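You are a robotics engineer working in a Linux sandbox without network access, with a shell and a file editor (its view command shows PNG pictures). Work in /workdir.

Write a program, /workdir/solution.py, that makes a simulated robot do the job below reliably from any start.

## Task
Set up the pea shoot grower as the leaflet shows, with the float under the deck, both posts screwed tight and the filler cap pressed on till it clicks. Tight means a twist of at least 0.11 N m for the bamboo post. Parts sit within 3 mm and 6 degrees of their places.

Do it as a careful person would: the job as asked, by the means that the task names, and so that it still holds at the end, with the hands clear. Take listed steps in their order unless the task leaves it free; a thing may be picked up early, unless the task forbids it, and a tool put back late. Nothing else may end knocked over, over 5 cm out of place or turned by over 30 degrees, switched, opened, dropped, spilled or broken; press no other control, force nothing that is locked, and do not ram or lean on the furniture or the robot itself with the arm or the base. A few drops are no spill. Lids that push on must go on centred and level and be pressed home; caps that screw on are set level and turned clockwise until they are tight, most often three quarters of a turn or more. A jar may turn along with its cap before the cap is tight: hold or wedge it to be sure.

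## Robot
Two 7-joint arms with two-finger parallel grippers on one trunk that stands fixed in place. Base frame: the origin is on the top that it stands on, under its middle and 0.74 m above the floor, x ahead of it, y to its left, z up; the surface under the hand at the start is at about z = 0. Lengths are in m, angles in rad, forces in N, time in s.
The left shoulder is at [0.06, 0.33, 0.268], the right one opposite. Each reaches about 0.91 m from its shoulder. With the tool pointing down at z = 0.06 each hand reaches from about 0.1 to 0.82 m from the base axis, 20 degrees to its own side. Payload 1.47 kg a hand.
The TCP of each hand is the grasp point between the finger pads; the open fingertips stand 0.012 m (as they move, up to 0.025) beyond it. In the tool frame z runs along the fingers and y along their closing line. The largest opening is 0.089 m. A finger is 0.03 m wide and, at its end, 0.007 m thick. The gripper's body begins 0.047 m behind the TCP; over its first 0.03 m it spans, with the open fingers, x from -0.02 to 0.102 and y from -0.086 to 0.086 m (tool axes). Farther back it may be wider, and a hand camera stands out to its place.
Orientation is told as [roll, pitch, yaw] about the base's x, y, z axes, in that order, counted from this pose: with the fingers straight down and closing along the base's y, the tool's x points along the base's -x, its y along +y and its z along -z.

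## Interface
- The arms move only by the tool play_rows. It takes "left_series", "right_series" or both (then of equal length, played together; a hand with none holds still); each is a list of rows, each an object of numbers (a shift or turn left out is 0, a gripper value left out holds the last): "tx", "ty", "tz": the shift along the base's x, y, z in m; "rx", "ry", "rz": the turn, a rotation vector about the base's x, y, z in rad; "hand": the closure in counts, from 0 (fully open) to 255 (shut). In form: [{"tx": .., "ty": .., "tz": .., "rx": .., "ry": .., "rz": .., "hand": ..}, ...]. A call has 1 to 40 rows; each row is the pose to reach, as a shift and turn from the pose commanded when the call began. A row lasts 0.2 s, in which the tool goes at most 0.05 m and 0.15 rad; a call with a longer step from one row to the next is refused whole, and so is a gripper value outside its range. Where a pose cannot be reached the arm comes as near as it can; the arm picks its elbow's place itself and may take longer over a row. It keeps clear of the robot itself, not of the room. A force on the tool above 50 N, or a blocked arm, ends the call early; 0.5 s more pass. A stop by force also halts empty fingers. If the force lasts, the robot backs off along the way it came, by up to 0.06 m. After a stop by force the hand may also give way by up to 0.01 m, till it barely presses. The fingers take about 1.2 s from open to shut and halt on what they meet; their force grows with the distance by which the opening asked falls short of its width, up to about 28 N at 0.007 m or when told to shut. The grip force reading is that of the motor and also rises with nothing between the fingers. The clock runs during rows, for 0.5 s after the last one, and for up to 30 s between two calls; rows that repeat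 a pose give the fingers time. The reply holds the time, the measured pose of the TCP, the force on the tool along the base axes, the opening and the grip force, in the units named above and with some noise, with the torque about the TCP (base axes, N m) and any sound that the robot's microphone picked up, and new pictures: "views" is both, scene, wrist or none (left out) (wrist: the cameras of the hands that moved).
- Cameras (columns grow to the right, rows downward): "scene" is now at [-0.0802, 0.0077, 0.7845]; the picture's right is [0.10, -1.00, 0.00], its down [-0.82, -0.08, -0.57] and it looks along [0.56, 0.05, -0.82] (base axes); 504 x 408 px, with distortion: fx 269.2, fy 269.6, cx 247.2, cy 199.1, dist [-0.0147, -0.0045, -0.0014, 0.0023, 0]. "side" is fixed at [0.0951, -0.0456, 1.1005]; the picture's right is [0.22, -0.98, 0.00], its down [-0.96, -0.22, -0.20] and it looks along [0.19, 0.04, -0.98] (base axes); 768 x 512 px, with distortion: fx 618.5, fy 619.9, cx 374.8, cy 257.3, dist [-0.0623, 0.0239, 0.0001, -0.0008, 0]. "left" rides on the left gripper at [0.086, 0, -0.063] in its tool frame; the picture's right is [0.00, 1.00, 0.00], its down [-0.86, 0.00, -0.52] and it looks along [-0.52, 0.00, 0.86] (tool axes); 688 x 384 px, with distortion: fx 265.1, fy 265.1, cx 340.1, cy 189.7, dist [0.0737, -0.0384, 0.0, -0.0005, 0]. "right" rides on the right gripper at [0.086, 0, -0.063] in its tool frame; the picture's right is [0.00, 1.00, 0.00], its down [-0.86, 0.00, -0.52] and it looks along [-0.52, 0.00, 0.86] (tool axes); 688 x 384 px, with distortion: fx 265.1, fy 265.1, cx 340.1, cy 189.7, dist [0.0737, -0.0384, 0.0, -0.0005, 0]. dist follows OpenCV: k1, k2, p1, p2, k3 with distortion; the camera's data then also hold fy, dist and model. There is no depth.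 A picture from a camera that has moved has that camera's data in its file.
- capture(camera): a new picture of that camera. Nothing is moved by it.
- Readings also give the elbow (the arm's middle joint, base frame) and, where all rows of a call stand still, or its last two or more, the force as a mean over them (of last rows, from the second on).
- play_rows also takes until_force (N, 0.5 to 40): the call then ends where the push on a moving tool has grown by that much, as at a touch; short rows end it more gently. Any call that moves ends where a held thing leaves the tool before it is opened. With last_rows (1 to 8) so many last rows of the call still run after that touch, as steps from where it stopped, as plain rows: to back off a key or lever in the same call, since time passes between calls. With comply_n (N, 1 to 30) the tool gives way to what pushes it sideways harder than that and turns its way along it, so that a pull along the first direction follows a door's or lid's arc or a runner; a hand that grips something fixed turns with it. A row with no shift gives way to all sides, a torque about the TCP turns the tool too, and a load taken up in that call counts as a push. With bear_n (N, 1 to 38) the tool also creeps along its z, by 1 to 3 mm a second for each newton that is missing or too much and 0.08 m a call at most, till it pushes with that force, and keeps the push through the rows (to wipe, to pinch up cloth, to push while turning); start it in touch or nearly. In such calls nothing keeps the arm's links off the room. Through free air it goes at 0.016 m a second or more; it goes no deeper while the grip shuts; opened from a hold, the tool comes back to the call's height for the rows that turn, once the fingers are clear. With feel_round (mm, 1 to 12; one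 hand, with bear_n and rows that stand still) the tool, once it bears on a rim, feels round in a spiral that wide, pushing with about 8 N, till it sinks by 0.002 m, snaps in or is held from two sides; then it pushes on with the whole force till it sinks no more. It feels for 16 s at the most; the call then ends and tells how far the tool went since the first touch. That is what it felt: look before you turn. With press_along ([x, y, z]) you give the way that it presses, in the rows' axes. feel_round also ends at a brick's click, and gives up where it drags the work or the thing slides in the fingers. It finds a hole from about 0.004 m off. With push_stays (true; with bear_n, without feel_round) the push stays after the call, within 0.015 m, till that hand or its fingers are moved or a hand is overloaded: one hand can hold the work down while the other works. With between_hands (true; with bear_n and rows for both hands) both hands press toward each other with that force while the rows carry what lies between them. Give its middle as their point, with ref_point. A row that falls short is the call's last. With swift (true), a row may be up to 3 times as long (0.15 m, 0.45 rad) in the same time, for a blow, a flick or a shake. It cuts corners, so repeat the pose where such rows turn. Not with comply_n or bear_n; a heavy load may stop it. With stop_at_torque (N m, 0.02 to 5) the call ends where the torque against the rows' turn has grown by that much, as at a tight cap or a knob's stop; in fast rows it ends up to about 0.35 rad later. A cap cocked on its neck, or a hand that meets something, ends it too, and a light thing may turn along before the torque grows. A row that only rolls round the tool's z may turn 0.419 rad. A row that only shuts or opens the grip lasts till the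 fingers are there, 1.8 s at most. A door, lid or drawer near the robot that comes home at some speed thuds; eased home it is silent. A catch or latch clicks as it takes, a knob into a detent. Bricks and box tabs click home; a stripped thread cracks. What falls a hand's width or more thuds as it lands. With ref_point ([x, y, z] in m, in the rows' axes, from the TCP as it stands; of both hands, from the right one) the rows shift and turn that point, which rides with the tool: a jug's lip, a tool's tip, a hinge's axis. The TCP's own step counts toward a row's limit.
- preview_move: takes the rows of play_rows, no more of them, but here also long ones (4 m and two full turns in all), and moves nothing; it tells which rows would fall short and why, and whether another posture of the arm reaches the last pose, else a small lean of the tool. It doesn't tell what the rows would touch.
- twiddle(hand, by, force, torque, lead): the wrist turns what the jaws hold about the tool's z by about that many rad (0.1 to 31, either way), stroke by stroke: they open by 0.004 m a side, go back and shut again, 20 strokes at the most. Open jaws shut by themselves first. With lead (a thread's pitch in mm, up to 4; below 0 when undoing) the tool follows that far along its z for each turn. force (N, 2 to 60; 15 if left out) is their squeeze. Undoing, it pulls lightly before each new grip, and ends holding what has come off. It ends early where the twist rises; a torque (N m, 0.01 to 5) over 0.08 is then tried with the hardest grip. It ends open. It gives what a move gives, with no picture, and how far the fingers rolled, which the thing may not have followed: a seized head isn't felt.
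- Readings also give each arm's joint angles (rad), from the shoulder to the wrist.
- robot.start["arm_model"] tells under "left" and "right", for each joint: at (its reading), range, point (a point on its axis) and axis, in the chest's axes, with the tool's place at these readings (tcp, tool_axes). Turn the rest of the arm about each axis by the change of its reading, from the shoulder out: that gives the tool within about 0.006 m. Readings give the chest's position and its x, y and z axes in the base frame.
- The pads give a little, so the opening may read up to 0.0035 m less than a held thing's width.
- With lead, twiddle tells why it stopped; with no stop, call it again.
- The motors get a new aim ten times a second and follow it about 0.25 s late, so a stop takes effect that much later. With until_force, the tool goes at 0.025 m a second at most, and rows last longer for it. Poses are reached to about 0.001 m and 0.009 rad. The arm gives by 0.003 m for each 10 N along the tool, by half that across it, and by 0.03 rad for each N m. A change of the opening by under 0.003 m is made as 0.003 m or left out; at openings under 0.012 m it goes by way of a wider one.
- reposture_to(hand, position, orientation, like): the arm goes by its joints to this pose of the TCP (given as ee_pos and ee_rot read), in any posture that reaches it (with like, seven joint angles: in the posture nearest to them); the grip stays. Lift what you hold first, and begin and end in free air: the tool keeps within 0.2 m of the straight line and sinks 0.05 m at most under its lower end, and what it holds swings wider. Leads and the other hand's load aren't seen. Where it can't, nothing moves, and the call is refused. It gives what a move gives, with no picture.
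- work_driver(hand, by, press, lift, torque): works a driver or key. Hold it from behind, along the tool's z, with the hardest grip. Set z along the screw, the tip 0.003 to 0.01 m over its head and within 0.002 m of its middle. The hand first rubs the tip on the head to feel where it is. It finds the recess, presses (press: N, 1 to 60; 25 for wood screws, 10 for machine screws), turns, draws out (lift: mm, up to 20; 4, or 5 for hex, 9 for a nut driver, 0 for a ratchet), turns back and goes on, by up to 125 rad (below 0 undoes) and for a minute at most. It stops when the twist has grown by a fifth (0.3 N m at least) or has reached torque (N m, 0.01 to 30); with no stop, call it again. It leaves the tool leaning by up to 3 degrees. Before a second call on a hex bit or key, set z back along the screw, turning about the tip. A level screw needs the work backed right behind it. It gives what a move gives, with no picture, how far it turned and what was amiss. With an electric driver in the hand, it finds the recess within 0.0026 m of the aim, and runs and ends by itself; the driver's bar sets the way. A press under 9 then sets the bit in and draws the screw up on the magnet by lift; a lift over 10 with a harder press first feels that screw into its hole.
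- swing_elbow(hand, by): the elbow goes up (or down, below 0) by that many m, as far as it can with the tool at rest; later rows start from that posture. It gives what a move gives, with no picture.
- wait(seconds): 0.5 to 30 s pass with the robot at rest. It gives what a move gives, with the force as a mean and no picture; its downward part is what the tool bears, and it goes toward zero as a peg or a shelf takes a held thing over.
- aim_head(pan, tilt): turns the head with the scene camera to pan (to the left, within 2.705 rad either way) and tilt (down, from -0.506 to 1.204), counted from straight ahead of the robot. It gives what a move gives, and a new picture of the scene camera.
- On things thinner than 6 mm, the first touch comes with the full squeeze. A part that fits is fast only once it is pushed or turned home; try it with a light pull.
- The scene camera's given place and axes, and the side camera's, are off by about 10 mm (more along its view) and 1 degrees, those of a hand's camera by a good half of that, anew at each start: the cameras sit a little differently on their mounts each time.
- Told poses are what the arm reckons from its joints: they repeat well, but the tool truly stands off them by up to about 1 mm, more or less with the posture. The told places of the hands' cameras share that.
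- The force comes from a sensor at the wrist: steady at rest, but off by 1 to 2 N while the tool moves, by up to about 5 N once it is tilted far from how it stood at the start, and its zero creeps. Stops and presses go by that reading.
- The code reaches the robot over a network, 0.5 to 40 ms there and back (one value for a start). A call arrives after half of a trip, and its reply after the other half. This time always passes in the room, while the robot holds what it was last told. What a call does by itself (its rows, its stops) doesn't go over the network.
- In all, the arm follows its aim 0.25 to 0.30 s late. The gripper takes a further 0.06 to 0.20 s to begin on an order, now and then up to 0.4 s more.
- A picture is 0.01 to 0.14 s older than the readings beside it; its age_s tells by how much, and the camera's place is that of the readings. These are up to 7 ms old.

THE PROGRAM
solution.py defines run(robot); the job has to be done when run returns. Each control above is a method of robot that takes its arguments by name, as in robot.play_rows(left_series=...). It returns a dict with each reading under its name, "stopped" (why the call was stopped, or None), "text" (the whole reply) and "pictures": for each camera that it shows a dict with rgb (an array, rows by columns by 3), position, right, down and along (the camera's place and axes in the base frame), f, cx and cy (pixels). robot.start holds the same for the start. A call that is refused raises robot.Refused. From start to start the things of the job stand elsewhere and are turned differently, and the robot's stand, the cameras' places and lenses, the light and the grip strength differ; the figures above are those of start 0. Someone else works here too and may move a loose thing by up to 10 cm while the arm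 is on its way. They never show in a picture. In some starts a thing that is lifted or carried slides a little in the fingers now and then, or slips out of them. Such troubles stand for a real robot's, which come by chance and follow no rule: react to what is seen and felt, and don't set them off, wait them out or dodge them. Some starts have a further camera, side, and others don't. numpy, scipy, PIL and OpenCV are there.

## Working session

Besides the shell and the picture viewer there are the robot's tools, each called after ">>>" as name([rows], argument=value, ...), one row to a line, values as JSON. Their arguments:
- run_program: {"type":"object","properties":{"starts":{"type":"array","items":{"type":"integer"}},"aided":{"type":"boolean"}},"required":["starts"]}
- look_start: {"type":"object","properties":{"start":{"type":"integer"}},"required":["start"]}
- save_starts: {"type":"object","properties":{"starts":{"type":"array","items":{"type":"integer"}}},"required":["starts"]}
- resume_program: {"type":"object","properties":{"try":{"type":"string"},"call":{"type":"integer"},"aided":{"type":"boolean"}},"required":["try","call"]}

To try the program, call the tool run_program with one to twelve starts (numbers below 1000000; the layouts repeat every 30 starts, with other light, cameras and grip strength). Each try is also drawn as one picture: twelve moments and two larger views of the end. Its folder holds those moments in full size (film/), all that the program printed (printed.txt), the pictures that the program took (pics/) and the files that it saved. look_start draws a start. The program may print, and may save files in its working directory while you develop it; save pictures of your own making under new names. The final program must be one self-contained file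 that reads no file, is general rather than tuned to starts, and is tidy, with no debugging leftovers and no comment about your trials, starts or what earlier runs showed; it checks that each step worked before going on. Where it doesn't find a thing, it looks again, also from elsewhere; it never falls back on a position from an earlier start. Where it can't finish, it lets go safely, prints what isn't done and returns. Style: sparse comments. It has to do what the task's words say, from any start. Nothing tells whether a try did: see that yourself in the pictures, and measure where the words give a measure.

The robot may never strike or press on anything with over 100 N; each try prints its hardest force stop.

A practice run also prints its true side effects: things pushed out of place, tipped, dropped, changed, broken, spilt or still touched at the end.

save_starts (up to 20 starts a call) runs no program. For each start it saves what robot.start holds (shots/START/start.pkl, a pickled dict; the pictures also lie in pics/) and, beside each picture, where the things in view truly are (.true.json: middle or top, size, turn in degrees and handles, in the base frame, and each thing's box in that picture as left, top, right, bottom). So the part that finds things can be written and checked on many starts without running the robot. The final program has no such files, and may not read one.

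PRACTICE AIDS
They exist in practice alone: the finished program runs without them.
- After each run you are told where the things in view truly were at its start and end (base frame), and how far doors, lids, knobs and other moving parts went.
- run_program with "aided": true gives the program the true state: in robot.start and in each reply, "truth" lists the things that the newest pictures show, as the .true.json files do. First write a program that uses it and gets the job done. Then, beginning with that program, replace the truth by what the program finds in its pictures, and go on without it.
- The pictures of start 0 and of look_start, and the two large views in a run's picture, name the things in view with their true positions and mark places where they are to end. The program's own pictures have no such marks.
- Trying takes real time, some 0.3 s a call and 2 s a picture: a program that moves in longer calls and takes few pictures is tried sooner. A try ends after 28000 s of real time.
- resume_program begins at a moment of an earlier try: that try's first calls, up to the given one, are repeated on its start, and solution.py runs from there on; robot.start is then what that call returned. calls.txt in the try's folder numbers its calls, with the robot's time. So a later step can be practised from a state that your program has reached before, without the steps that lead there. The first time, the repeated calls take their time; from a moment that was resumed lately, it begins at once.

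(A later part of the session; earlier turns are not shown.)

```bash
cd /workdir && ls && wc -l src/*.py && cat src/10_geometry.py src/20_parts.py
```

```text
dev
pics
runs
shots
solution.py
src
start0
tmp
   94 src/10_geometry.py
   80 src/20_parts.py
  178 src/30_vision.py
   82 src/32_search.py
   60 src/35_mount.py
  147 src/40_arm.py
   87 src/50_plan.py
  445 src/60_job.py
 1173 total
"""Assembles the pea shoot grower in the order of its leaflet."""
from copy import copy
from itertools import combinations, product

import cv2
import numpy as np
from scipy.optimize import least_squares
from scipy.spatial import ConvexHull
from scipy.spatial.transform import Rotation, Slerp

MM = 0.001
UP = np.array([0.0, 0.0, 1.0])
DOWN = np.diag([-1.0, 1.0, -1.0])


def frame(p=(0, 0, 0), R=None):
    T = np.eye(4)
    T[:3, 3] = p
    if R is not None:
        T[:3, :3] = R
    return T


def spin(vector):
    return Rotation.from_rotvec(vector).as_matrix()


def flat(x, y, z=0.0, yaw=0.0):
    return frame((x, y, z), spin(UP * yaw))


def moved(T, x=0.0, y=0.0, z=0.0):
    return frame((x, y, z)) @ T


def apply(T, points):
    return np.asarray(points, float) @ T[:3, :3].T + T[:3, 3]


def inverse(T):
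    return frame(-T[:3, :3].T @ T[:3, 3], T[:3, :3].T)


def wrap(angle):
    return (angle + np.pi) % (2 * np.pi) - np.pi


def unit(v):
    return v / (np.linalg.norm(v, axis=-1, keepdims=True) + 1e-12)


def heading(T):
    return np.arctan2(T[1, 0] - T[0, 1], T[0, 0] + T[1, 1])


def tilt(T):
    return np.arccos(np.clip(T[2, 2], -1, 1))


def gap(A, B):
    return np.linalg.norm(A[:2, 3] - B[:2, 3])


def swing(a, b):
    """The least rotation that takes direction a to direction b."""
    axis = np.cross(a, b)
    return spin(unit(axis) * np.arctan2(np.linalg.norm(axis), np.dot(a, b)))


def tool_axes(yaw, lean=0.0):
    """Fingers down and the camera facing yaw; lean tips the wrist toward the camera's side."""
    return spin(UP * yaw) @ spin([0, -lean, 0]) @ DOWN


def fingertip(opening):
    return np.interp(opening / MM, [0, 14, 30, 47, 68, 89], [24, 24.7, 24.3, 22.6, 18.5, 12]) * MM


def tips(tool, opening):
    """The height of the fingertips' lowest corner."""
    return apply(tool, [[x, 0, fingertip(opening)] for x in (-0.015, 0.015)])[:, 2].min()


def box(x0, x1, y0, y1, z0, z1):
    return np.array([(x, y, z) for x in (x0, x1) for y in (y0, y1) for z in (z0, z1)]) * MM


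def ring(r, z, x=0.0, y=0.0, n=48):
    a = np.arange(n) * 2 * np.pi / n
    return np.c_[x + r * np.cos(a), y + r * np.sin(a), np.full(n, z)] * MM


def lathe(*profile, x=0.0, y=0.0):
    return np.vstack([ring(r, z, x, y) for r, z in profile])


class Part:
    """A part's shape as convex solids and upright holes (mm), and its looks.

    colour: log R/G, log G/B and log brightness of the first solid against the table's wood.
    hue: the direction in log RGB in which the part exceeds what is around it.
    ways: in how many turns about its axis it is the same.
    faint: the solids that show no clear outline; glass: further ones that hide nothing."""

    def __init__(self, name, solids, colour, spread, hue, ways=24, holes=(), faint=(), glass=(), lowest=-1):
        self.name, self.solids, self.holes, self.faint, self.lowest, self.ways = name, solids, holes, faint, lowest, ways
        self.colour, self.spread, self.hue = np.array(colour), np.array(spread), np.array(hue, float)
        self.bulk = solids + list(glass)
        self.corners = np.vstack(self.bulk)
        self.height = self.corners[:, 2].max()
        self.round = ways > 2
        self.cloud = thinned(np.vstack([edge_points(s) for s in self.bulk]))
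        self.inner, self.outer = probe_points(self)


def edge_points(solid):
    hull = ConvexHull(solid)
    points = []
    for i, (face, others) in enumerate(zip(hull.simplices, hull.neighbors)):
        for k in np.flatnonzero((others > i) & (hull.equations[others, :3] @ hull.equations[i, :3] < 0.9999)):
            a, b = solid[np.delete(face, k)]
            points.append(np.linspace(a, b, 2 + int(np.linalg.norm(a - b) / 0.004)))
    return np.vstack(points)


def thinned(points, cell=0.004):
    return points[np.unique(np.round(points / cell), axis=0, return_index=True)[1]]


def probe_points(part):
    """Points that should show the part's colour, and points beside it that should not."""
    inner, outer = [], []
    for solid in part.solids if part.lowest > 0 else part.solids[:1]:
        middle, half = (solid.max(0) + solid.min(0)) / 2, np.ptp(solid, axis=0) / 2
        points = edge_points(solid)
        points = points[points[:, 2] >= (part.lowest * MM if part.round else solid[:, 2].max())] - middle
        points = points[np.random.default_rng(0).integers(len(points), size=20 if inner else 50)]
        inner.append(middle + points * np.maximum(0.2, 1 - np.array([3, 3, 2 * part.round]) * MM / half))
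        outer.append(middle + points * (1 + np.array([6, 6, 0]) * MM / half))
    for x, y, r, _, top in part.holes:
        inner.append(ring(r + 4, top, x, y, int(r / 3) + 1))
        outer.append(ring(max(r - 6, 0), top, x, y, int(r / 3) + 1))
    return np.vstack(inner), np.vstack(outer)


POT_SEATS = [(x, 14.0) for x in (-77.5, 0.0, 77.5)]
STUDS = [(x, 72.8) for x in (-100.0, 100.0)]
STEM, NECK = (38.8, -32.0), (-38.8, -30.5)

TROUGH = Part("trough", [box(-127.7, 127.7, -57.7, 57.7, 0, 70), box(85, 114.7, 53, 87.7, 0, 69), box(-114.7, -85, 53, 87.7, 0, 69)],
              (-0.40, -0.22, -0.3), (0.1, 0.12, 0.8), (-1, 1, 0), ways=1, lowest=60)
TROUGH.cloud = np.vstack([TROUGH.cloud, edge_points(box(-122, 122, -52, 52, 60, 70))] + [ring(4, 85, x, y, 6) for x, y in STUDS])
DECK = Part("deck", [box(-120.8, 120.8, -50.8, 50.8, 0, 4), lathe((11, 4), (11, 22), x=NECK[0], y=NECK[1])],
            (-0.14, -0.26, 0.3), (0.1, 0.12, 0.45), (1, 0.5, 0), ways=1, faint=(1,),
            holes=[(x, y, 23.3, 0, 4) for x, y in POT_SEATS] + [(*STEM, 5.5, 0, 4), (*NECK, 8.6, 22, 22)])
RAIL = Part("rail", [box(-115.8, 115.8, -11.8, 11.8, 0, 12)], (0.08, 0.2, -0.1), (0.1, 0.15, 0.6), (1, 0, -0.5), ways=2,
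            holes=[(x, 0, 5.4, 12, 12) for x, _ in STUDS])
FLOAT = Part("float", [lathe((2.5, 24), (2.5, 78), (1, 82)), lathe((11.8, 0), (11.8, 22.5))],
             (0.72, -0.28, -0.8), (0.3, 0.22, 0.6), (1, -0.4, -0.3))
CAP = Part("filler cap", [lathe((15.4, 0), (15.4, 15))], (-0.62, -0.78, -0.4), (0.15, 0.14, 0.6), (-1, 0, 1))
POST = Part("post", [lathe((10.9, 0), (10.9, 114)), lathe((4.5, 114), (4.5, 128), (2.5, 132))],
            (0.1, 0.2, -0.4), (0.1, 0.15, 0.6), (1, 0, -1))
POT = Part("pot", [lathe((16.4, 0), (21.3, 45)), lathe((26.9, 45), (26.9, 55), (26, 56))],
           (-0.16, -0.32, -2.0), (0.16, 0.2, 0.7), (-0.3, -0.3, -0.4))
SEEDLING = Part("seedling", [lathe((12, 0), (18, 46), (16, 50)), lathe((3, 50), (14, 68), (8, 75))],
                (0.07, -0.1, -1.0), (0.12, 0.16, 0.5), (1, -1, 0), faint=(1,))
DOME = Part("dome", [lathe((7, 65), (8.8, 76.5), (7.3, 78))], (-0.57, 0.48, -0.2), (0.14, 0.25, 0.5), (0, 1, -1),
            glass=[lathe((30.5, 0), (30.5, 45), (21.5, 64))])
GLASS = Part("dome", [lathe((30.3, 1.3), (30.5, 45))], DOME.colour, DOME.spread, (-1, 0, 2.5))

SEATED = {DECK: Part("deck", DECK.solids, DECK.colour, DECK.spread, DECK.hue, ways=1, faint=(0, 1), holes=DECK.holes),
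          POT: Part("pot", POT.solids[1:], POT.colour, POT.spread, POT.hue),
          SEEDLING: Part("seedling", [lathe((17.5, 46), (16, 50)), lathe((2, 50), (12, 68), (6, 75))],
                         SEEDLING.colour, SEEDLING.spread, (1, -0.2, -0.2), faint=(1,))}
```

```bash
cd /workdir && cat src/30_vision.py src/32_search.py
```

```text
CAMERA = frame((0.086, 0, -0.063), [[0, -0.8557, -0.5175], [1, 0, 0], [0, -0.5175, 0.8557]])


class View:
    """A picture with its camera. mount corrects the told place (shift and turn, camera axes)."""

    def __init__(self, picture, mount=np.zeros(6), opening=None):
        self.rgb = np.asarray(picture["rgb"])
        self.image = cv2.GaussianBlur(self.rgb.astype(np.float32), (0, 0), 0.6)
        u, _, vt = np.linalg.svd(np.array([picture[k] for k in ("right", "down", "along")], float).T)
        self.told = frame(picture["position"], u @ vt)
        self.tool = self.told @ inverse(CAMERA)
        self.f = np.array([picture["f"], picture.get("fy", picture["f"])], float)
        self.c = np.array([picture["cx"], picture["cy"]], float)
        self.dist = np.array(picture.get("dist", np.zeros(5)), float)
        self.remount(mount)
        self.clear = np.zeros(self.rgb.shape[:2], np.uint8)
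        self.clear[2:-2, 2:-2] = 1
        if opening is not None:
            self.hide(finger_solids(opening), self.tool, 3)

    def remount(self, mount):
        self.pose = self.told @ frame(mount[:3], spin(mount[3:]))
        self.eye = self.pose[:3, 3]

    def normalised(self, points):
        q = (points - self.eye) @ self.pose[:3, :3]
        return q[..., :2] / np.maximum(q[..., 2:], 0.005)

    def project(self, points):
        q = self.normalised(np.asarray(points, float))
        x, y = q[..., 0], q[..., 1]
        k1, k2, p1, p2, k3 = self.dist
        r = np.minimum(x * x + y * y, 2.4)
        g = 1 + r * (k1 + r * (k2 + r * k3))
        bent = np.stack([x * g + 2 * p1 * x * y + p2 * (r + 2 * x * x), y * g + p1 * (r + 2 * y * y) + 2 * p2 * x * y], -1)
        return np.clip(bent * self.f + self.c, -1e4, 1e4)

    def bearings(self, pixels):
        K = np.array([[self.f[0], 0, self.c[0]], [0, self.f[1], self.c[1]], [0, 0, 1]])
        q = cv2.undistortPointsIter(np.asarray(pixels, float).reshape(-1, 1, 2), K, self.dist, None, None, (3, 30, 1e-9))
        return unit(np.c_[q.reshape(-1, 2), np.ones(len(q))])

    def hide(self, solids, T, margin=3):
        for solid in solids:
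            hull = cv2.convexHull(np.round(self.project(apply(T, solid))).astype(np.int32))
            cv2.fillConvexPoly(self.clear, hull, 0)
            cv2.polylines(self.clear, [hull], True, 0, 2 * margin)
        return self

    def without(self, things):
        view = copy(self)
        view.clear = self.clear.copy()
        for thing in things:
            view.hide(thing.look.solids, thing.pose)
        return view

    def sees(self, pixels):
        h, w = self.clear.shape
        u, v = np.round(pixels[..., 0]).astype(int), np.round(pixels[..., 1]).astype(int)
        return self.clear[np.clip(v, 0, h - 1), np.clip(u, 0, w - 1)] > 0

    def sample(self, pixels, image=None):
        image = self.image if image is None else image
        q = pixels.reshape(-1, 2).astype(np.float32)
        q = np.r_[q, np.zeros((-len(q) % 1024, 2), np.float32)].reshape(-1, 1024, 2)
        values = cv2.remap(image, q, None, cv2.INTER_LINEAR, borderMode=cv2.BORDER_REPLICATE)
        return values.reshape((-1,) + image.shape[2:])[:pixels.size // 2].reshape(pixels.shape[:-1] + image.shape[2:])


def finger_solids(opening):
    w, tip = opening / MM / 2, fingertip(opening) / MM
    one = [box(-16, 16, w, w + 7, tip - 18, tip - 1), box(-16, 16, w, w + 12, tip - 42, tip - 17),
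           np.r_[box(-16, 16, w, w + 17, tip - 42, tip - 40), box(-16, 16, w - 4, w + 40, -44, -42)]]
    return one + [s * [1, -1, 1] for s in one]


def outline(part, T, view, spacing=3.0):
    """Points of the part's visible outline (its own frame), their pixels and outward picture normals."""
    plane = [view.normalised(apply(T, s)) * view.f for s in part.solids]
    corners = [cv2.convexHull(p.astype(np.float32), returnPoints=False)[:, 0] for p in plane]
    points, tangents = [], []
    for i, (solid, p, k) in enumerate(zip(part.solids, plane, corners)):
        k = np.r_[k, k[0]]
        run = np.r_[0, np.cumsum(np.linalg.norm(np.diff(p[k], axis=0), axis=1))]
        s = np.linspace(0, run[-1], int(np.clip(run[-1] / spacing, 12, 400)), endpoint=False)
        j = np.searchsorted(run, s, "right") - 1
        a, b = solid[k[j]], solid[k[j + 1]]
        P = a + (b - a) * ((s - run[j]) / (run[j + 1] - run[j]))[:, None]
        q = view.normalised(apply(T, P)) * view.f
        keep = np.full(len(P), i not in part.faint)
        for other, (po, ko) in enumerate(zip(plane, corners)):
            if other != i:
                sides = unit(np.roll(po[ko], -1, 0) - po[ko]) @ [[0, -1], [1, 0]]
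                keep &= (q @ sides.T - (sides * po[ko]).sum(1)).max(1) > 1.0
        points.append(P[keep])
        tangents.append(unit(b - a)[keep])
    eye = apply(inverse(T), view.eye)
    for x, y, r, bottom, top in part.holes:
        P = ring(r, top, x, y, int(np.clip(3 * r, 20, 60)))
        inward = unit(np.c_[[x * MM, y * MM] - P[:, :2], np.zeros(len(P))])
        P[((eye - P) * inward).sum(1) > 0, 2] = bottom * MM
        points.append(P)
        tangents.append(np.cross(inward, UP) * np.sign(eye[2] - top * MM))
    P, tangents = np.vstack(points), np.vstack(tangents)
    pixels = view.project(apply(T, P))
    along = unit(view.project(apply(T, P + 1e-4 * tangents)) - pixels)
    keep = view.sees(pixels) & (P[:, 2] >= part.lowest * MM)
    return P[keep], pixels[keep], along[keep] @ [[0, -1], [1, 0]]


def edge_matches(part, T, view, reach):
    """For each outline point, the nearby edge whose inner side has more of the part's hue, and its weight."""
    P, pixels, normals = outline(part, T, view)
    if not len(P):
        return P, pixels, normals, np.zeros(0)
    steps = np.arange(-reach - 1.5, reach + 1.6, 0.5)
    line = pixels[:, None] + steps[None, :, None] * normals[:, None]
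    across = (normals @ [[0, 1], [-1, 0]])[:, None]
    colour = sum(view.sample(line + k * across) for k in (-1, 0, 1)) / 3
    slope = np.linalg.norm(colour[:, 3:-1] - colour[:, 1:-3], axis=2)
    before, here, after = slope[:, :-2], slope[:, 1:-1], slope[:, 2:]
    tint = np.log((colour[:, :-6] + 6) / (colour[:, 6:] + 6)) @ part.hue
    strength = here * (here >= before) * (here > after) * np.clip(tint / 0.3, 0, 1)
    best = np.arange(len(P)), np.argmax(strength * np.exp(-0.7 * (steps[3:-3] / reach) ** 2), 1)
    between = (before - after)[best] / np.minimum((before - 2 * here + after)[best], -1e-6)
    offset = steps[3 + best[1]] + 0.25 * np.clip(between, -1, 1)
    return P, pixels + offset[:, None] * normals, normals, np.clip((strength[best] - 1) / 5, 0, 1)


def nudged(T, step, pivot):
    R = spin(step[3:])
    return frame(pivot - R @ pivot + step[:3], R) @ T


def fit(part, T, views, slack, reaches=(6, 4, 2.5, 2, 2), pivot=None, axes=np.eye(3)):
    """Moves the part onto the pictures' edges. slack: likely shift (m) and turn (rad) along axes.

    Returns the pose and the share of the outline that then lies on an edge."""
    slack = np.array(slack, float)
    basis = np.kron(np.eye(2), axes)[:, slack > 0] * slack[slack > 0]
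    pivot = T[:3, 3] if pivot is None else pivot
    x = np.zeros(basis.shape[1])
    for reach in reaches:
        found = [(v,) + edge_matches(part, nudged(T, basis @ x, pivot), v, reach) for v in views]
        weight = np.concatenate([m[4] for m in found])
        if weight.sum() < 6:
            return T, 0.0

        def misfit(x):
            pose = nudged(T, basis @ x, pivot)
            return np.concatenate([((v.project(apply(pose, P)) - at) * n).sum(1) for v, P, at, n, _ in found])

        for _ in range(4):
            e = misfit(x)
            J = np.array([(misfit(x + 1e-3 * d) - e) / 1e-3 for d in np.eye(len(x))]).T
            w = weight / (1 + (e / (0.3 * reach)) ** 2) ** 2
            x -= np.linalg.solve(J.T * w @ J + 3 * np.eye(len(x)), J.T * w @ e + 3 * x)
    return nudged(T, basis @ x, pivot), float(np.mean(np.minimum(2 * weight, 1) * (np.abs(misfit(x)) < 1.2)))


def best_fit(part, starts, views, slack, *options):
    """The best of the fits from several starts; a later one has to be clearly better."""
    pose, best = starts[0], 0.0
    for T in starts:
        guess, share = fit(part, T, views, slack, *options)
        if share > best + 0.05:
            pose, best = guess, share
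        if best > 0.88:
            break
    return pose, best


def around(T, step):
    along, across = spin(UP * heading(T)).T[:2] * step
    return [T] + [moved(T, *shift) for shift in (along, -along, across, -across)]


def tones(rgb):
    r, g, b = np.moveaxis(np.log(rgb + 4), -1, 0)
    return np.stack([r - g, g - b, (r + g + b) / 3], -1)


def wood_tone(views):
    """The table's colour, against which the parts' colours are given."""
    table = np.mgrid[0.05:0.6:0.01, -0.65:0.65:0.01, 0:1].reshape(3, -1).T
    seen = np.vstack([tones(v.sample(p[v.sees(p)])) for v in views for p in [v.project(table)]])
    warmth = seen[:, 0] + seen[:, 1]
    return np.median(seen[warmth >= np.percentile(warmth, 65)], 0)


def likeness(part, view):
    return (1 + (((tones(view.image) - view.wood - part.colour) / part.spread) ** 2).sum(-1) / 6).astype(np.float32) ** -3


def colour_score(part, T, views):
    means = []
    for points in (part.inner, part.outer):
        pixels = [v.project(apply(T, points)) for v in views]
        values = np.concatenate([v.sample(p, likeness(part, v))[v.sees(p)] for v, p in zip(views, pixels)])
        means.append(values.sum() / (len(values) + 5))
    return means[0] - 0.7 * means[1]


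def colour_peaks(part, views, rests, area, count, cell=0.0025):
    """The poses, from rests shifted over area (x0, x1, y0, y1), at which the colours suit the part best."""
    pad = int(np.abs(part.corners).max() * 1.15 / cell) + 4
    xs, ys = (np.arange(area[i] - pad * cell, area[i + 1] + pad * cell, cell) for i in (0, 2))
    nx, ny = len(xs) - 2 * pad, len(ys) - 2 * pad
    maps, layers = [likeness(part, v) for v in views], {}

    def layer(z):
        if z not in layers:
            plane = np.stack(np.broadcast_arrays(xs[:, None], ys, z * MM), -1)
            pixels = [v.project(plane) for v in views]
            layers[z] = sum(np.float32([v.sample(p, m), np.ones(p.shape[:2])] * v.sees(p)) for v, p, m in zip(views, pixels, maps))
        return layers[z]

    def mean(points):
        total = np.zeros((2, nx, ny), np.float32)
        for (i, j), z in zip(np.round(points[:, :2] / cell).astype(int) + pad, np.round(points[:, 2] / 0.006) * 6):
            total += layer(z)[:, i:i + nx, j:j + ny]
        return total[0] / (total[1] + 0.15 * len(points))

    scores = np.array([mean(apply(T, part.inner)) - 0.7 * mean(apply(T, part.outer)) for T in rests])
    best, peaks = scores.max(0), []
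    for _ in range(count):
        i, j = np.unravel_index(np.argmax(best), best.shape)
        if best[i, j] < 0.08:
            break
        peaks.append(moved(rests[np.argmax(scores[:, i, j])], xs[i + pad], ys[j + pad]))
        best[max(i - 7, 0):i + 8, max(j - 7, 0):j + 8] = 0
    return peaks


def standing(part, z):
    return [flat(0, 0, z, yaw) for yaw in ([0] if part.round else np.arange(0, 2 * np.pi / part.ways, 0.07))]


def search(part, views, rests, area, count=1):
    """Finds up to count parts of a kind in the views, the surest first."""
    found = []
    for T in colour_peaks(part, views, rests, area, count + 3):
        guesses = [T, T @ flat(0, 0, 0, np.pi)] if part.ways == 1 else [T]
        for T in guesses:
            slack = [0.008, 0.008, 0.002 * (len(views) > 1), 0, 0, 0.0 if part.round and tilt(T) < 0.3 else 0.06]
            T, share = best_fit(part, around(T, 0.008), views, slack, (8, 5, 3, 2, 2))
            if 0.3 < share < 0.85:
                T, share = best_fit(part, around(T, 0.004), views, slack, (3, 2, 2))
            colour = colour_score(part, T, views)
            print('    cand', part.name, show(T), 'share %.2f colour %.2f' % (share, colour))  #D
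            if share > 0.45 and colour > 0.15:
                found.append((share + colour, T))
    poses = []
    for _, T in sorted(found, key=lambda f: -f[0]):
        if all(gap(T, other) > 0.022 for other in poses):
            poses.append(T)
    return poses[:count]
```

```bash
cd /workdir && cat src/35_mount.py src/40_arm.py src/50_plan.py
```

```text
def shared_features(views):
    """For each pair of views, the bearings of the marks that both show."""
    sift = cv2.SIFT_create(contrastThreshold=0.012, enable_precise_upscale=True)
    marks = [sift.detectAndCompute(cv2.cvtColor(v.rgb, cv2.COLOR_RGB2GRAY), None) for v in views]
    pairs = []
    for (u, (ku, du)), (v, (kv, dv)) in combinations(zip(views, marks), 2):
        if min(len(ku), len(kv)) < 2:
            continue
        alike = [a for a, b in cv2.BFMatcher().knnMatch(du, dv, k=2) if a.distance < 0.72 * b.distance]
        pixels = np.array([ku[m.queryIdx].pt + kv[m.trainIdx].pt for m in alike]).reshape(-1, 4)
        pixels = pixels[np.linalg.norm(pixels[:, :2] - pixels[:, 2:], axis=1) > 6]
        if len(pixels) > 3:
            pairs.append((u, v, u.bearings(pixels[:, :2]), v.bearings(pixels[:, 2:])))
    return pairs


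def solve_mount(views):
    """The camera's mount at which rays to the same marks meet, its doubt (m), and the marks."""
    pairs = shared_features(views)
    if not pairs:
        return np.zeros(6), np.inf, np.zeros((0, 3))

    def rays(mount):
        for view in views:
            view.remount(mount)
        return [np.vstack(c) for c in zip(*[(a @ u.pose[:3, :3].T, b @ v.pose[:3, :3].T, 0 * a + u.eye, 0 * a + v.eye)
                                            for u, v, a, b in pairs])]

    def misses(mount):
        a, b, p, q = rays(mount)
        na, nb = np.cross(q - p, a), np.cross(q - p, b)
        return views[0].f[0] * (na * b).sum(1) / np.sqrt((na ** 2 + nb ** 2).sum(1) + 1e-12)

    mount = np.zeros(6)
    for scale in (3, 1, 0.4):
        result = least_squares(lambda m: np.r_[misses(m), 40 * m], mount, loss="cauchy", f_scale=scale, x_scale=0.01)
        mount = result.x
    doubt = 0.4 * np.sqrt(np.trace(np.linalg.pinv(result.jac.T @ result.jac)[:3, :3]))
    a, b, p, q = rays(mount)
    normal = np.cross(a, b)
    depth = (np.cross(q - p, b) * normal).sum(1) / ((normal ** 2).sum(1) + 1e-12)
    good = (np.abs(misses(mount)) < 0.7) & (np.linalg.norm(normal, axis=1) > 0.15) & (depth > 0.05)
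    return mount, doubt, (p + a * depth[:, None])[good]


def leaning_board(marks):
    """Points that fill the sloping plane on which most marks lie: the leaflet."""
    marks = marks[(marks[:, 0] > 0.45) & (marks[:, 2] > 0.02)]
    if len(marks) < 20:
        return np.zeros((0, 3))
    trios = marks[np.random.default_rng(0).integers(len(marks), size=(300, 3))]
    normals = unit(np.cross(trios[:, 1] - trios[:, 0], trios[:, 2] - trios[:, 0]))
    on = np.abs(marks @ normals.T - (normals * trios[:, 0]).sum(1)) < 0.004
    marks = marks[on[:, np.argmax(on.sum(0) * (np.abs(normals[:, 0]) > 0.5))]]
    slope = np.linalg.lstsq(np.c_[marks[:, 1:], np.ones(len(marks))], marks[:, 0], rcond=None)[0]
    low, high = np.percentile(marks[:, 1], [0.5, 99.5])
    y, z = np.mgrid[low - 0.05:high + 0.05:0.008, 0:0.32:0.008].reshape(2, -1)
    return np.c_[slope[0] * y + slope[1] * z + slope[2], y, z]


OPEN = 0.0888
GRID = np.r_[[MM] * 3, [np.radians(0.5)] * 3]
ROW_KEYS = ("tx", "ty", "tz", "rx", "ry", "rz")


class Failed(Exception):
    pass


def posed(numbers):
    return frame(numbers[:3], Rotation.from_euler("xyz", numbers[3:]).as_matrix() @ DOWN)


def facing(T):
    return heading(T[:3, :3] @ DOWN)


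def turn_between(A, B):
    return Rotation.from_matrix(B[:3, :3] @ A[:3, :3].T).as_rotvec()


class Arm:
    def __init__(self, robot, side):
        self.robot, self.side = robot, side
        self.sign = 1 if side == "left" else -1
        self.shoulder = np.array([0.06, 0.33 * self.sign])
        self.mount, self.bias, self.wood, self.heard = np.zeros(6), np.zeros(6), None, ""
        self.read(robot.start)

    def read(self, reply):
        self.reply = reply
        self.told = np.r_[self.reading("ee_pos"), self.reading("ee_rot")]
        self.opening = float(self.reading("width"))
        self.heard += str(reply.get("heard") or "")
        return reply

    def reading(self, name):
        return np.array(self.reply[f"{self.side}_{name}"], float)

    @property
    def pose(self):
        return nudged(posed(self.told), self.bias, self.told[:3])

    def azimuth(self, p):
        return np.arctan2(p[1] - self.shoulder[1], p[0] - self.shoulder[0])

    def twist(self, T):
        """About the last joint's angle: zero when the camera faces the arm's own shoulder."""
        return wrap(facing(T) - self.azimuth(T[:3, 3]) - np.pi)

    def between(self, A, B, stride):
        """Poses along the line from A to B, turning the way that the wrist's range allows."""
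        t = np.linspace(0, 1, 101)[:, None]
        p = A[:3, 3] + t * (B[:3, 3] - A[:3, 3])
        twists = self.twist(A), self.twist(B)
        yaw = self.azimuth(p.T)[:, None] + np.pi + twists[0] + t * (twists[1] - twists[0])
        leans = [Rotation.from_matrix(spin(-UP * facing(T)) @ T[:3, :3] @ DOWN).as_rotvec() for T in (A, B)]
        turns = Rotation.from_rotvec(yaw * UP) * Rotation.from_rotvec(leans[0] + t * (leans[1] - leans[0]))
        steps = np.maximum(np.linalg.norm(np.diff(p, axis=0), axis=1) / stride, (turns[1:] * turns[:-1].inv()).magnitude() / 0.12)
        run = np.r_[0, np.cumsum(steps + 1e-9)]
        at = np.interp(np.linspace(0, run[-1], int(np.ceil(run[-1] - 1e-3)) + 1)[1:-1], run, t[:, 0])
        return [frame(A[:3, 3] + s * (B[:3, 3] - A[:3, 3]), R @ DOWN) for s, R in zip(at, Slerp(t[:, 0], turns)(np.r_[at, 1]).as_matrix())] + [B]

    def rows(self, poses):
        here, turn, rows = self.pose, np.zeros(3), []
        for T in poses:
            short = turn_between(here, T)
            turn = min(short, short - 2 * np.pi * unit(short), key=lambda r: np.linalg.norm(r - turn))
            rows.append(dict(zip(ROW_KEYS, map(float, np.r_[T[:3, 3] - here[:3, 3], turn]))))
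        return rows

    def play(self, rows, **options):
        """Tells whether the tool met the force asked for; any other stop is a failure."""
        stopped = self.read(self.robot.play_rows(**{self.side + "_series": rows}, **options))["stopped"]
        if stopped and "as was asked" not in stopped:
            raise Failed(stopped)
        return bool(stopped)

    def follow(self, poses, opening=None, views=None, **options):
        while poses:
            turned = np.cumsum([np.linalg.norm(turn_between(A, B)) for A, B in zip([self.pose] + poses, poses)])
            n = min(40, np.searchsorted(turned, 2.8))
            rows, poses = self.rows(poses[:n]), poses[n:]
            if opening is not None:
                rows[0]["hand"] = self.counts(opening)
            if self.play(rows, **({"views": views} if views and not poses else {}), **options):
                return True
            if poses:
                poses = self.between(self.pose, poses[0], 0.04) + poses[1:]
        return False

    def move(self, *targets, stride=0.04, hold=0, **options):
        """Goes through the targets. Tells whether a touch ended the move."""
        poses = []
        for A, B in zip((self.pose,) + targets, targets):
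            poses += self.between(A, B, stride) + [B]
        return self.follow(poses[:-1] + [poses[-1]] * hold, **options)

    def snapped(self, T, point=np.zeros(3)):
        """The pose that the motors can hold and that best puts the tool's point where T has it."""
        T = nudged(T, -self.bias, T[:3, 3])
        angles = wrap(Rotation.from_matrix(T[:3, :3] @ DOWN).as_euler("xyz") - self.told[3:])
        S = posed(np.r_[0, 0, 0, self.told[3:] + np.round(angles / GRID[3:]) * GRID[3:]])
        S[:3, 3] = self.told[:3] + np.round((apply(T, point) - apply(S, point) - self.told[:3]) / MM) * MM
        return nudged(S, self.bias, S[:3, 3])

    def reaches(self, *targets):
        poses = []
        for A, B in zip((self.pose,) + targets, targets):
            poses += self.between(A, B, 0.04)[::-5][::-1]
        reply = self.robot.preview_move(**{self.side + "_series": self.rows(poses[-40:])})
        if 'every row' not in reply['text']: print('  preview', reply['text'][:300])  #D
        return not any("fall short" in key and value for key, value in reply.items())

    @staticmethod
    def counts(opening):
        return int(np.clip(round((OPEN - opening) / OPEN * 255), 0, 255))

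    def grip(self, opening):
        self.play([{"hand": self.counts(opening)}, {}])

    def holds(self, hold):
        return abs(self.opening - hold.width) < 0.004 and self.reading("gripper_force") > 0.5

    def look(self, *targets, **options):
        """Moves, comes to rest and takes a picture with the hand's camera."""
        self.move(*(targets or [self.pose]), hold=2, views="wrist", **options)
        pictures = self.reply.get("pictures") or {}
        picture = pictures.get(self.side) or self.robot.capture(camera=self.side)["pictures"][self.side]
        view = View(picture, self.mount, self.opening)
        view.wood = self.wood
        self.bias = np.r_[view.tool[:3, 3] - self.told[:3], turn_between(posed(self.told), view.tool)]
        keep_view(self, picture)  #D
        return view

    def unwind(self):
        """Brings the arm into its plain posture, elbow up, over its own side of the table."""
        joints = self.reading("joint angles")
        if abs(self.sign * joints[6] - self.twist(self.pose)) > 2 or abs(self.twist(self.pose)) > 2.9 or abs(self.told[1]) > 0.55:
            self.read(self.robot.reposture_to(hand=self.side, position=[0.36, 0.36 * self.sign, 0.33], orientation=[0, 0, 0.6 * self.sign],
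                                              like=[0, -0.4, 0, 2.1, 0, 1.4, -2.5]))

    def viewpoint(self, x, y, z, yaw, lean=0.0, ahead=0.0):
        """A pose given for the left arm, mirrored for the right; ahead swings the fingers forward."""
        return frame((x, y * self.sign, z), spin([0, -ahead, 0]) @ tool_axes(yaw * self.sign, lean))


class Thing:
    def __init__(self, part, pose):
        self.part, self.look, self.pose, self.turned = part, part, pose, 0.0


class Body:
    """Convex solids that ride with the tool."""

    def __init__(self, solids):
        planes = [np.unique(np.round(ConvexHull(s).equations, 5), axis=0) for s in solids]
        self.planes, self.first = np.vstack(planes), np.cumsum([0] + [len(p) for p in planes[:-1]])
        self.corners = np.vstack(solids)
        self.low, self.high = self.corners.min(0) - 0.03, self.corners.max(0) + 0.03

    def clearance(self, T, cloud, floor=0.0):
        q = apply(inverse(T), cloud)
        q = q[((q > self.low) & (q < self.high)).all(1)]
        nearest = np.maximum.reduceat(q @ self.planes[:, :3].T + self.planes[:, 3], self.first, axis=1).min(initial=0.03)
        return min(nearest, apply(T, self.corners)[:, 2].min() - floor)


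def palm_solids(opening):
    w = opening / MM / 2
    return [box(-10, 10, -w - 47, w + 47, -75, -42), np.r_[box(-24, 28, -52, 52, -46, -45), box(-38, 38, -55, 55, -145, -95)],
            box(-56, -30, -17, 17, -122, -78), box(20, 110, -20, 20, -105, -50), box(-52, 52, -52, 52, -330, -145)]


class Hold:
    """How a part is gripped (mm): the point that the fingertips reach, its width there, the opening asked on a soft one."""

    def __init__(self, point, width, soft=0.0, turns=(0.0,)):
        self.point, self.width, self.soft, self.turns = np.array(point) * MM, width * MM, soft * MM, turns
        self.wide, self.loose = self.width + 0.014, self.width + 0.008

    def grasp(self, turn, lean):
        """The tool's pose in the part's frame."""
        R = tool_axes(turn, lean)
        pads = self.point + UP * (0.008 * np.cos(lean) + (0 if self.soft else self.dip(lean)))
        return frame(pads - R[:, 2] * (fingertip(self.width) - 0.008), R)

    @staticmethod
    def dip(lean):
        """How much lower the fingertips' corners reach when the tool leans."""
        return min(0.016 * abs(np.sin(lean)), 0.005)


BALANCED = np.arctan2(-NECK[1], -NECK[0]) + np.pi / 2
HOLDS = {FLOAT: Hold((0, 0, 58), 5), CAP: Hold((0, 0, 6), 31), POST: Hold((0, 0, 90), 22), POT: Hold((0, 0, 47), 54),
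         SEEDLING: Hold((0, 0, 40), 36, soft=31.3), DOME: Hold((0, 0, 68), 17.5), RAIL: Hold((-20, 0, 1.5), 24),
         DECK: Hold((*NECK, 8.5), 22, turns=[BALANCED + half + off for half in (0, np.pi) for off in (0, -0.4, 0.4)])}


def strain(arm, T):
    """How awkward a tool pose is for the arm; infinite where it is out of reach."""
    wrist = T[:3, 3] - 0.27 * T[:3, 2] - np.r_[arm.shoulder, 0.268]
    near, twist = np.linalg.norm(wrist[:2]), abs(arm.twist(T))
    if near < 0.185 or np.linalg.norm(wrist) > 0.71 or twist > 2.85:
        return np.inf
    return max(0.215 - near, 0) * 30 + max(twist - 2.3, 0) * 2 + 0.03 * twist


def ranked_poses(arm, part, pose, grasp, opening, cloud, tried=()):
    """The tool poses that hold the part at pose in that grasp, with their costs, best first."""
    fingers, palm = Body(finger_solids(opening)), Body(palm_solids(opening))
    cloud = cloud[np.linalg.norm(cloud[:, :2] - pose[:2, 3], axis=1) < 0.3]
    ranked = []
    for k in range(part.ways):
        T = pose @ flat(0, 0, 0, 2 * np.pi * k / part.ways) @ grasp
        cost = strain(arm, T) + sum(gap(T, other) < 0.02 and np.linalg.norm(turn_between(T, other)) < 0.6 for other in tried)
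        if cost < np.inf:
            close, wide = fingers.clearance(T, cloud, -0.004), palm.clearance(T, cloud, 0.012)
            if close > 0.0005 and wide > 0.003:
                ranked.append((cost + 2 * max(1 - close / 0.006, 0) + 2 * max(1 - wide / 0.02, 0), T))
    return sorted(ranked, key=lambda r: r[0])


def route(arm, goal, cloud, opening, load=()):
    """Waypoints up, across and down to goal, crossing at the least height that is clear."""
    here = arm.pose
    body = Body(finger_solids(opening) + palm_solids(opening) + list(load))
    for height in np.arange(min(here[2, 3], goal[2, 3]), 0.42, 0.015):
        A, B = (moved(T, z=max(height - T[2, 3], 0)) for T in (here, goal))
        if all(body.clearance(T, cloud, 0.015) > 0.016 for T in [A] + arm.between(A, B, 0.02)):
            break
    return [T for T, other in ((A, here), (B, goal)) if T[2, 3] > other[2, 3] + MM] + [goal]
```

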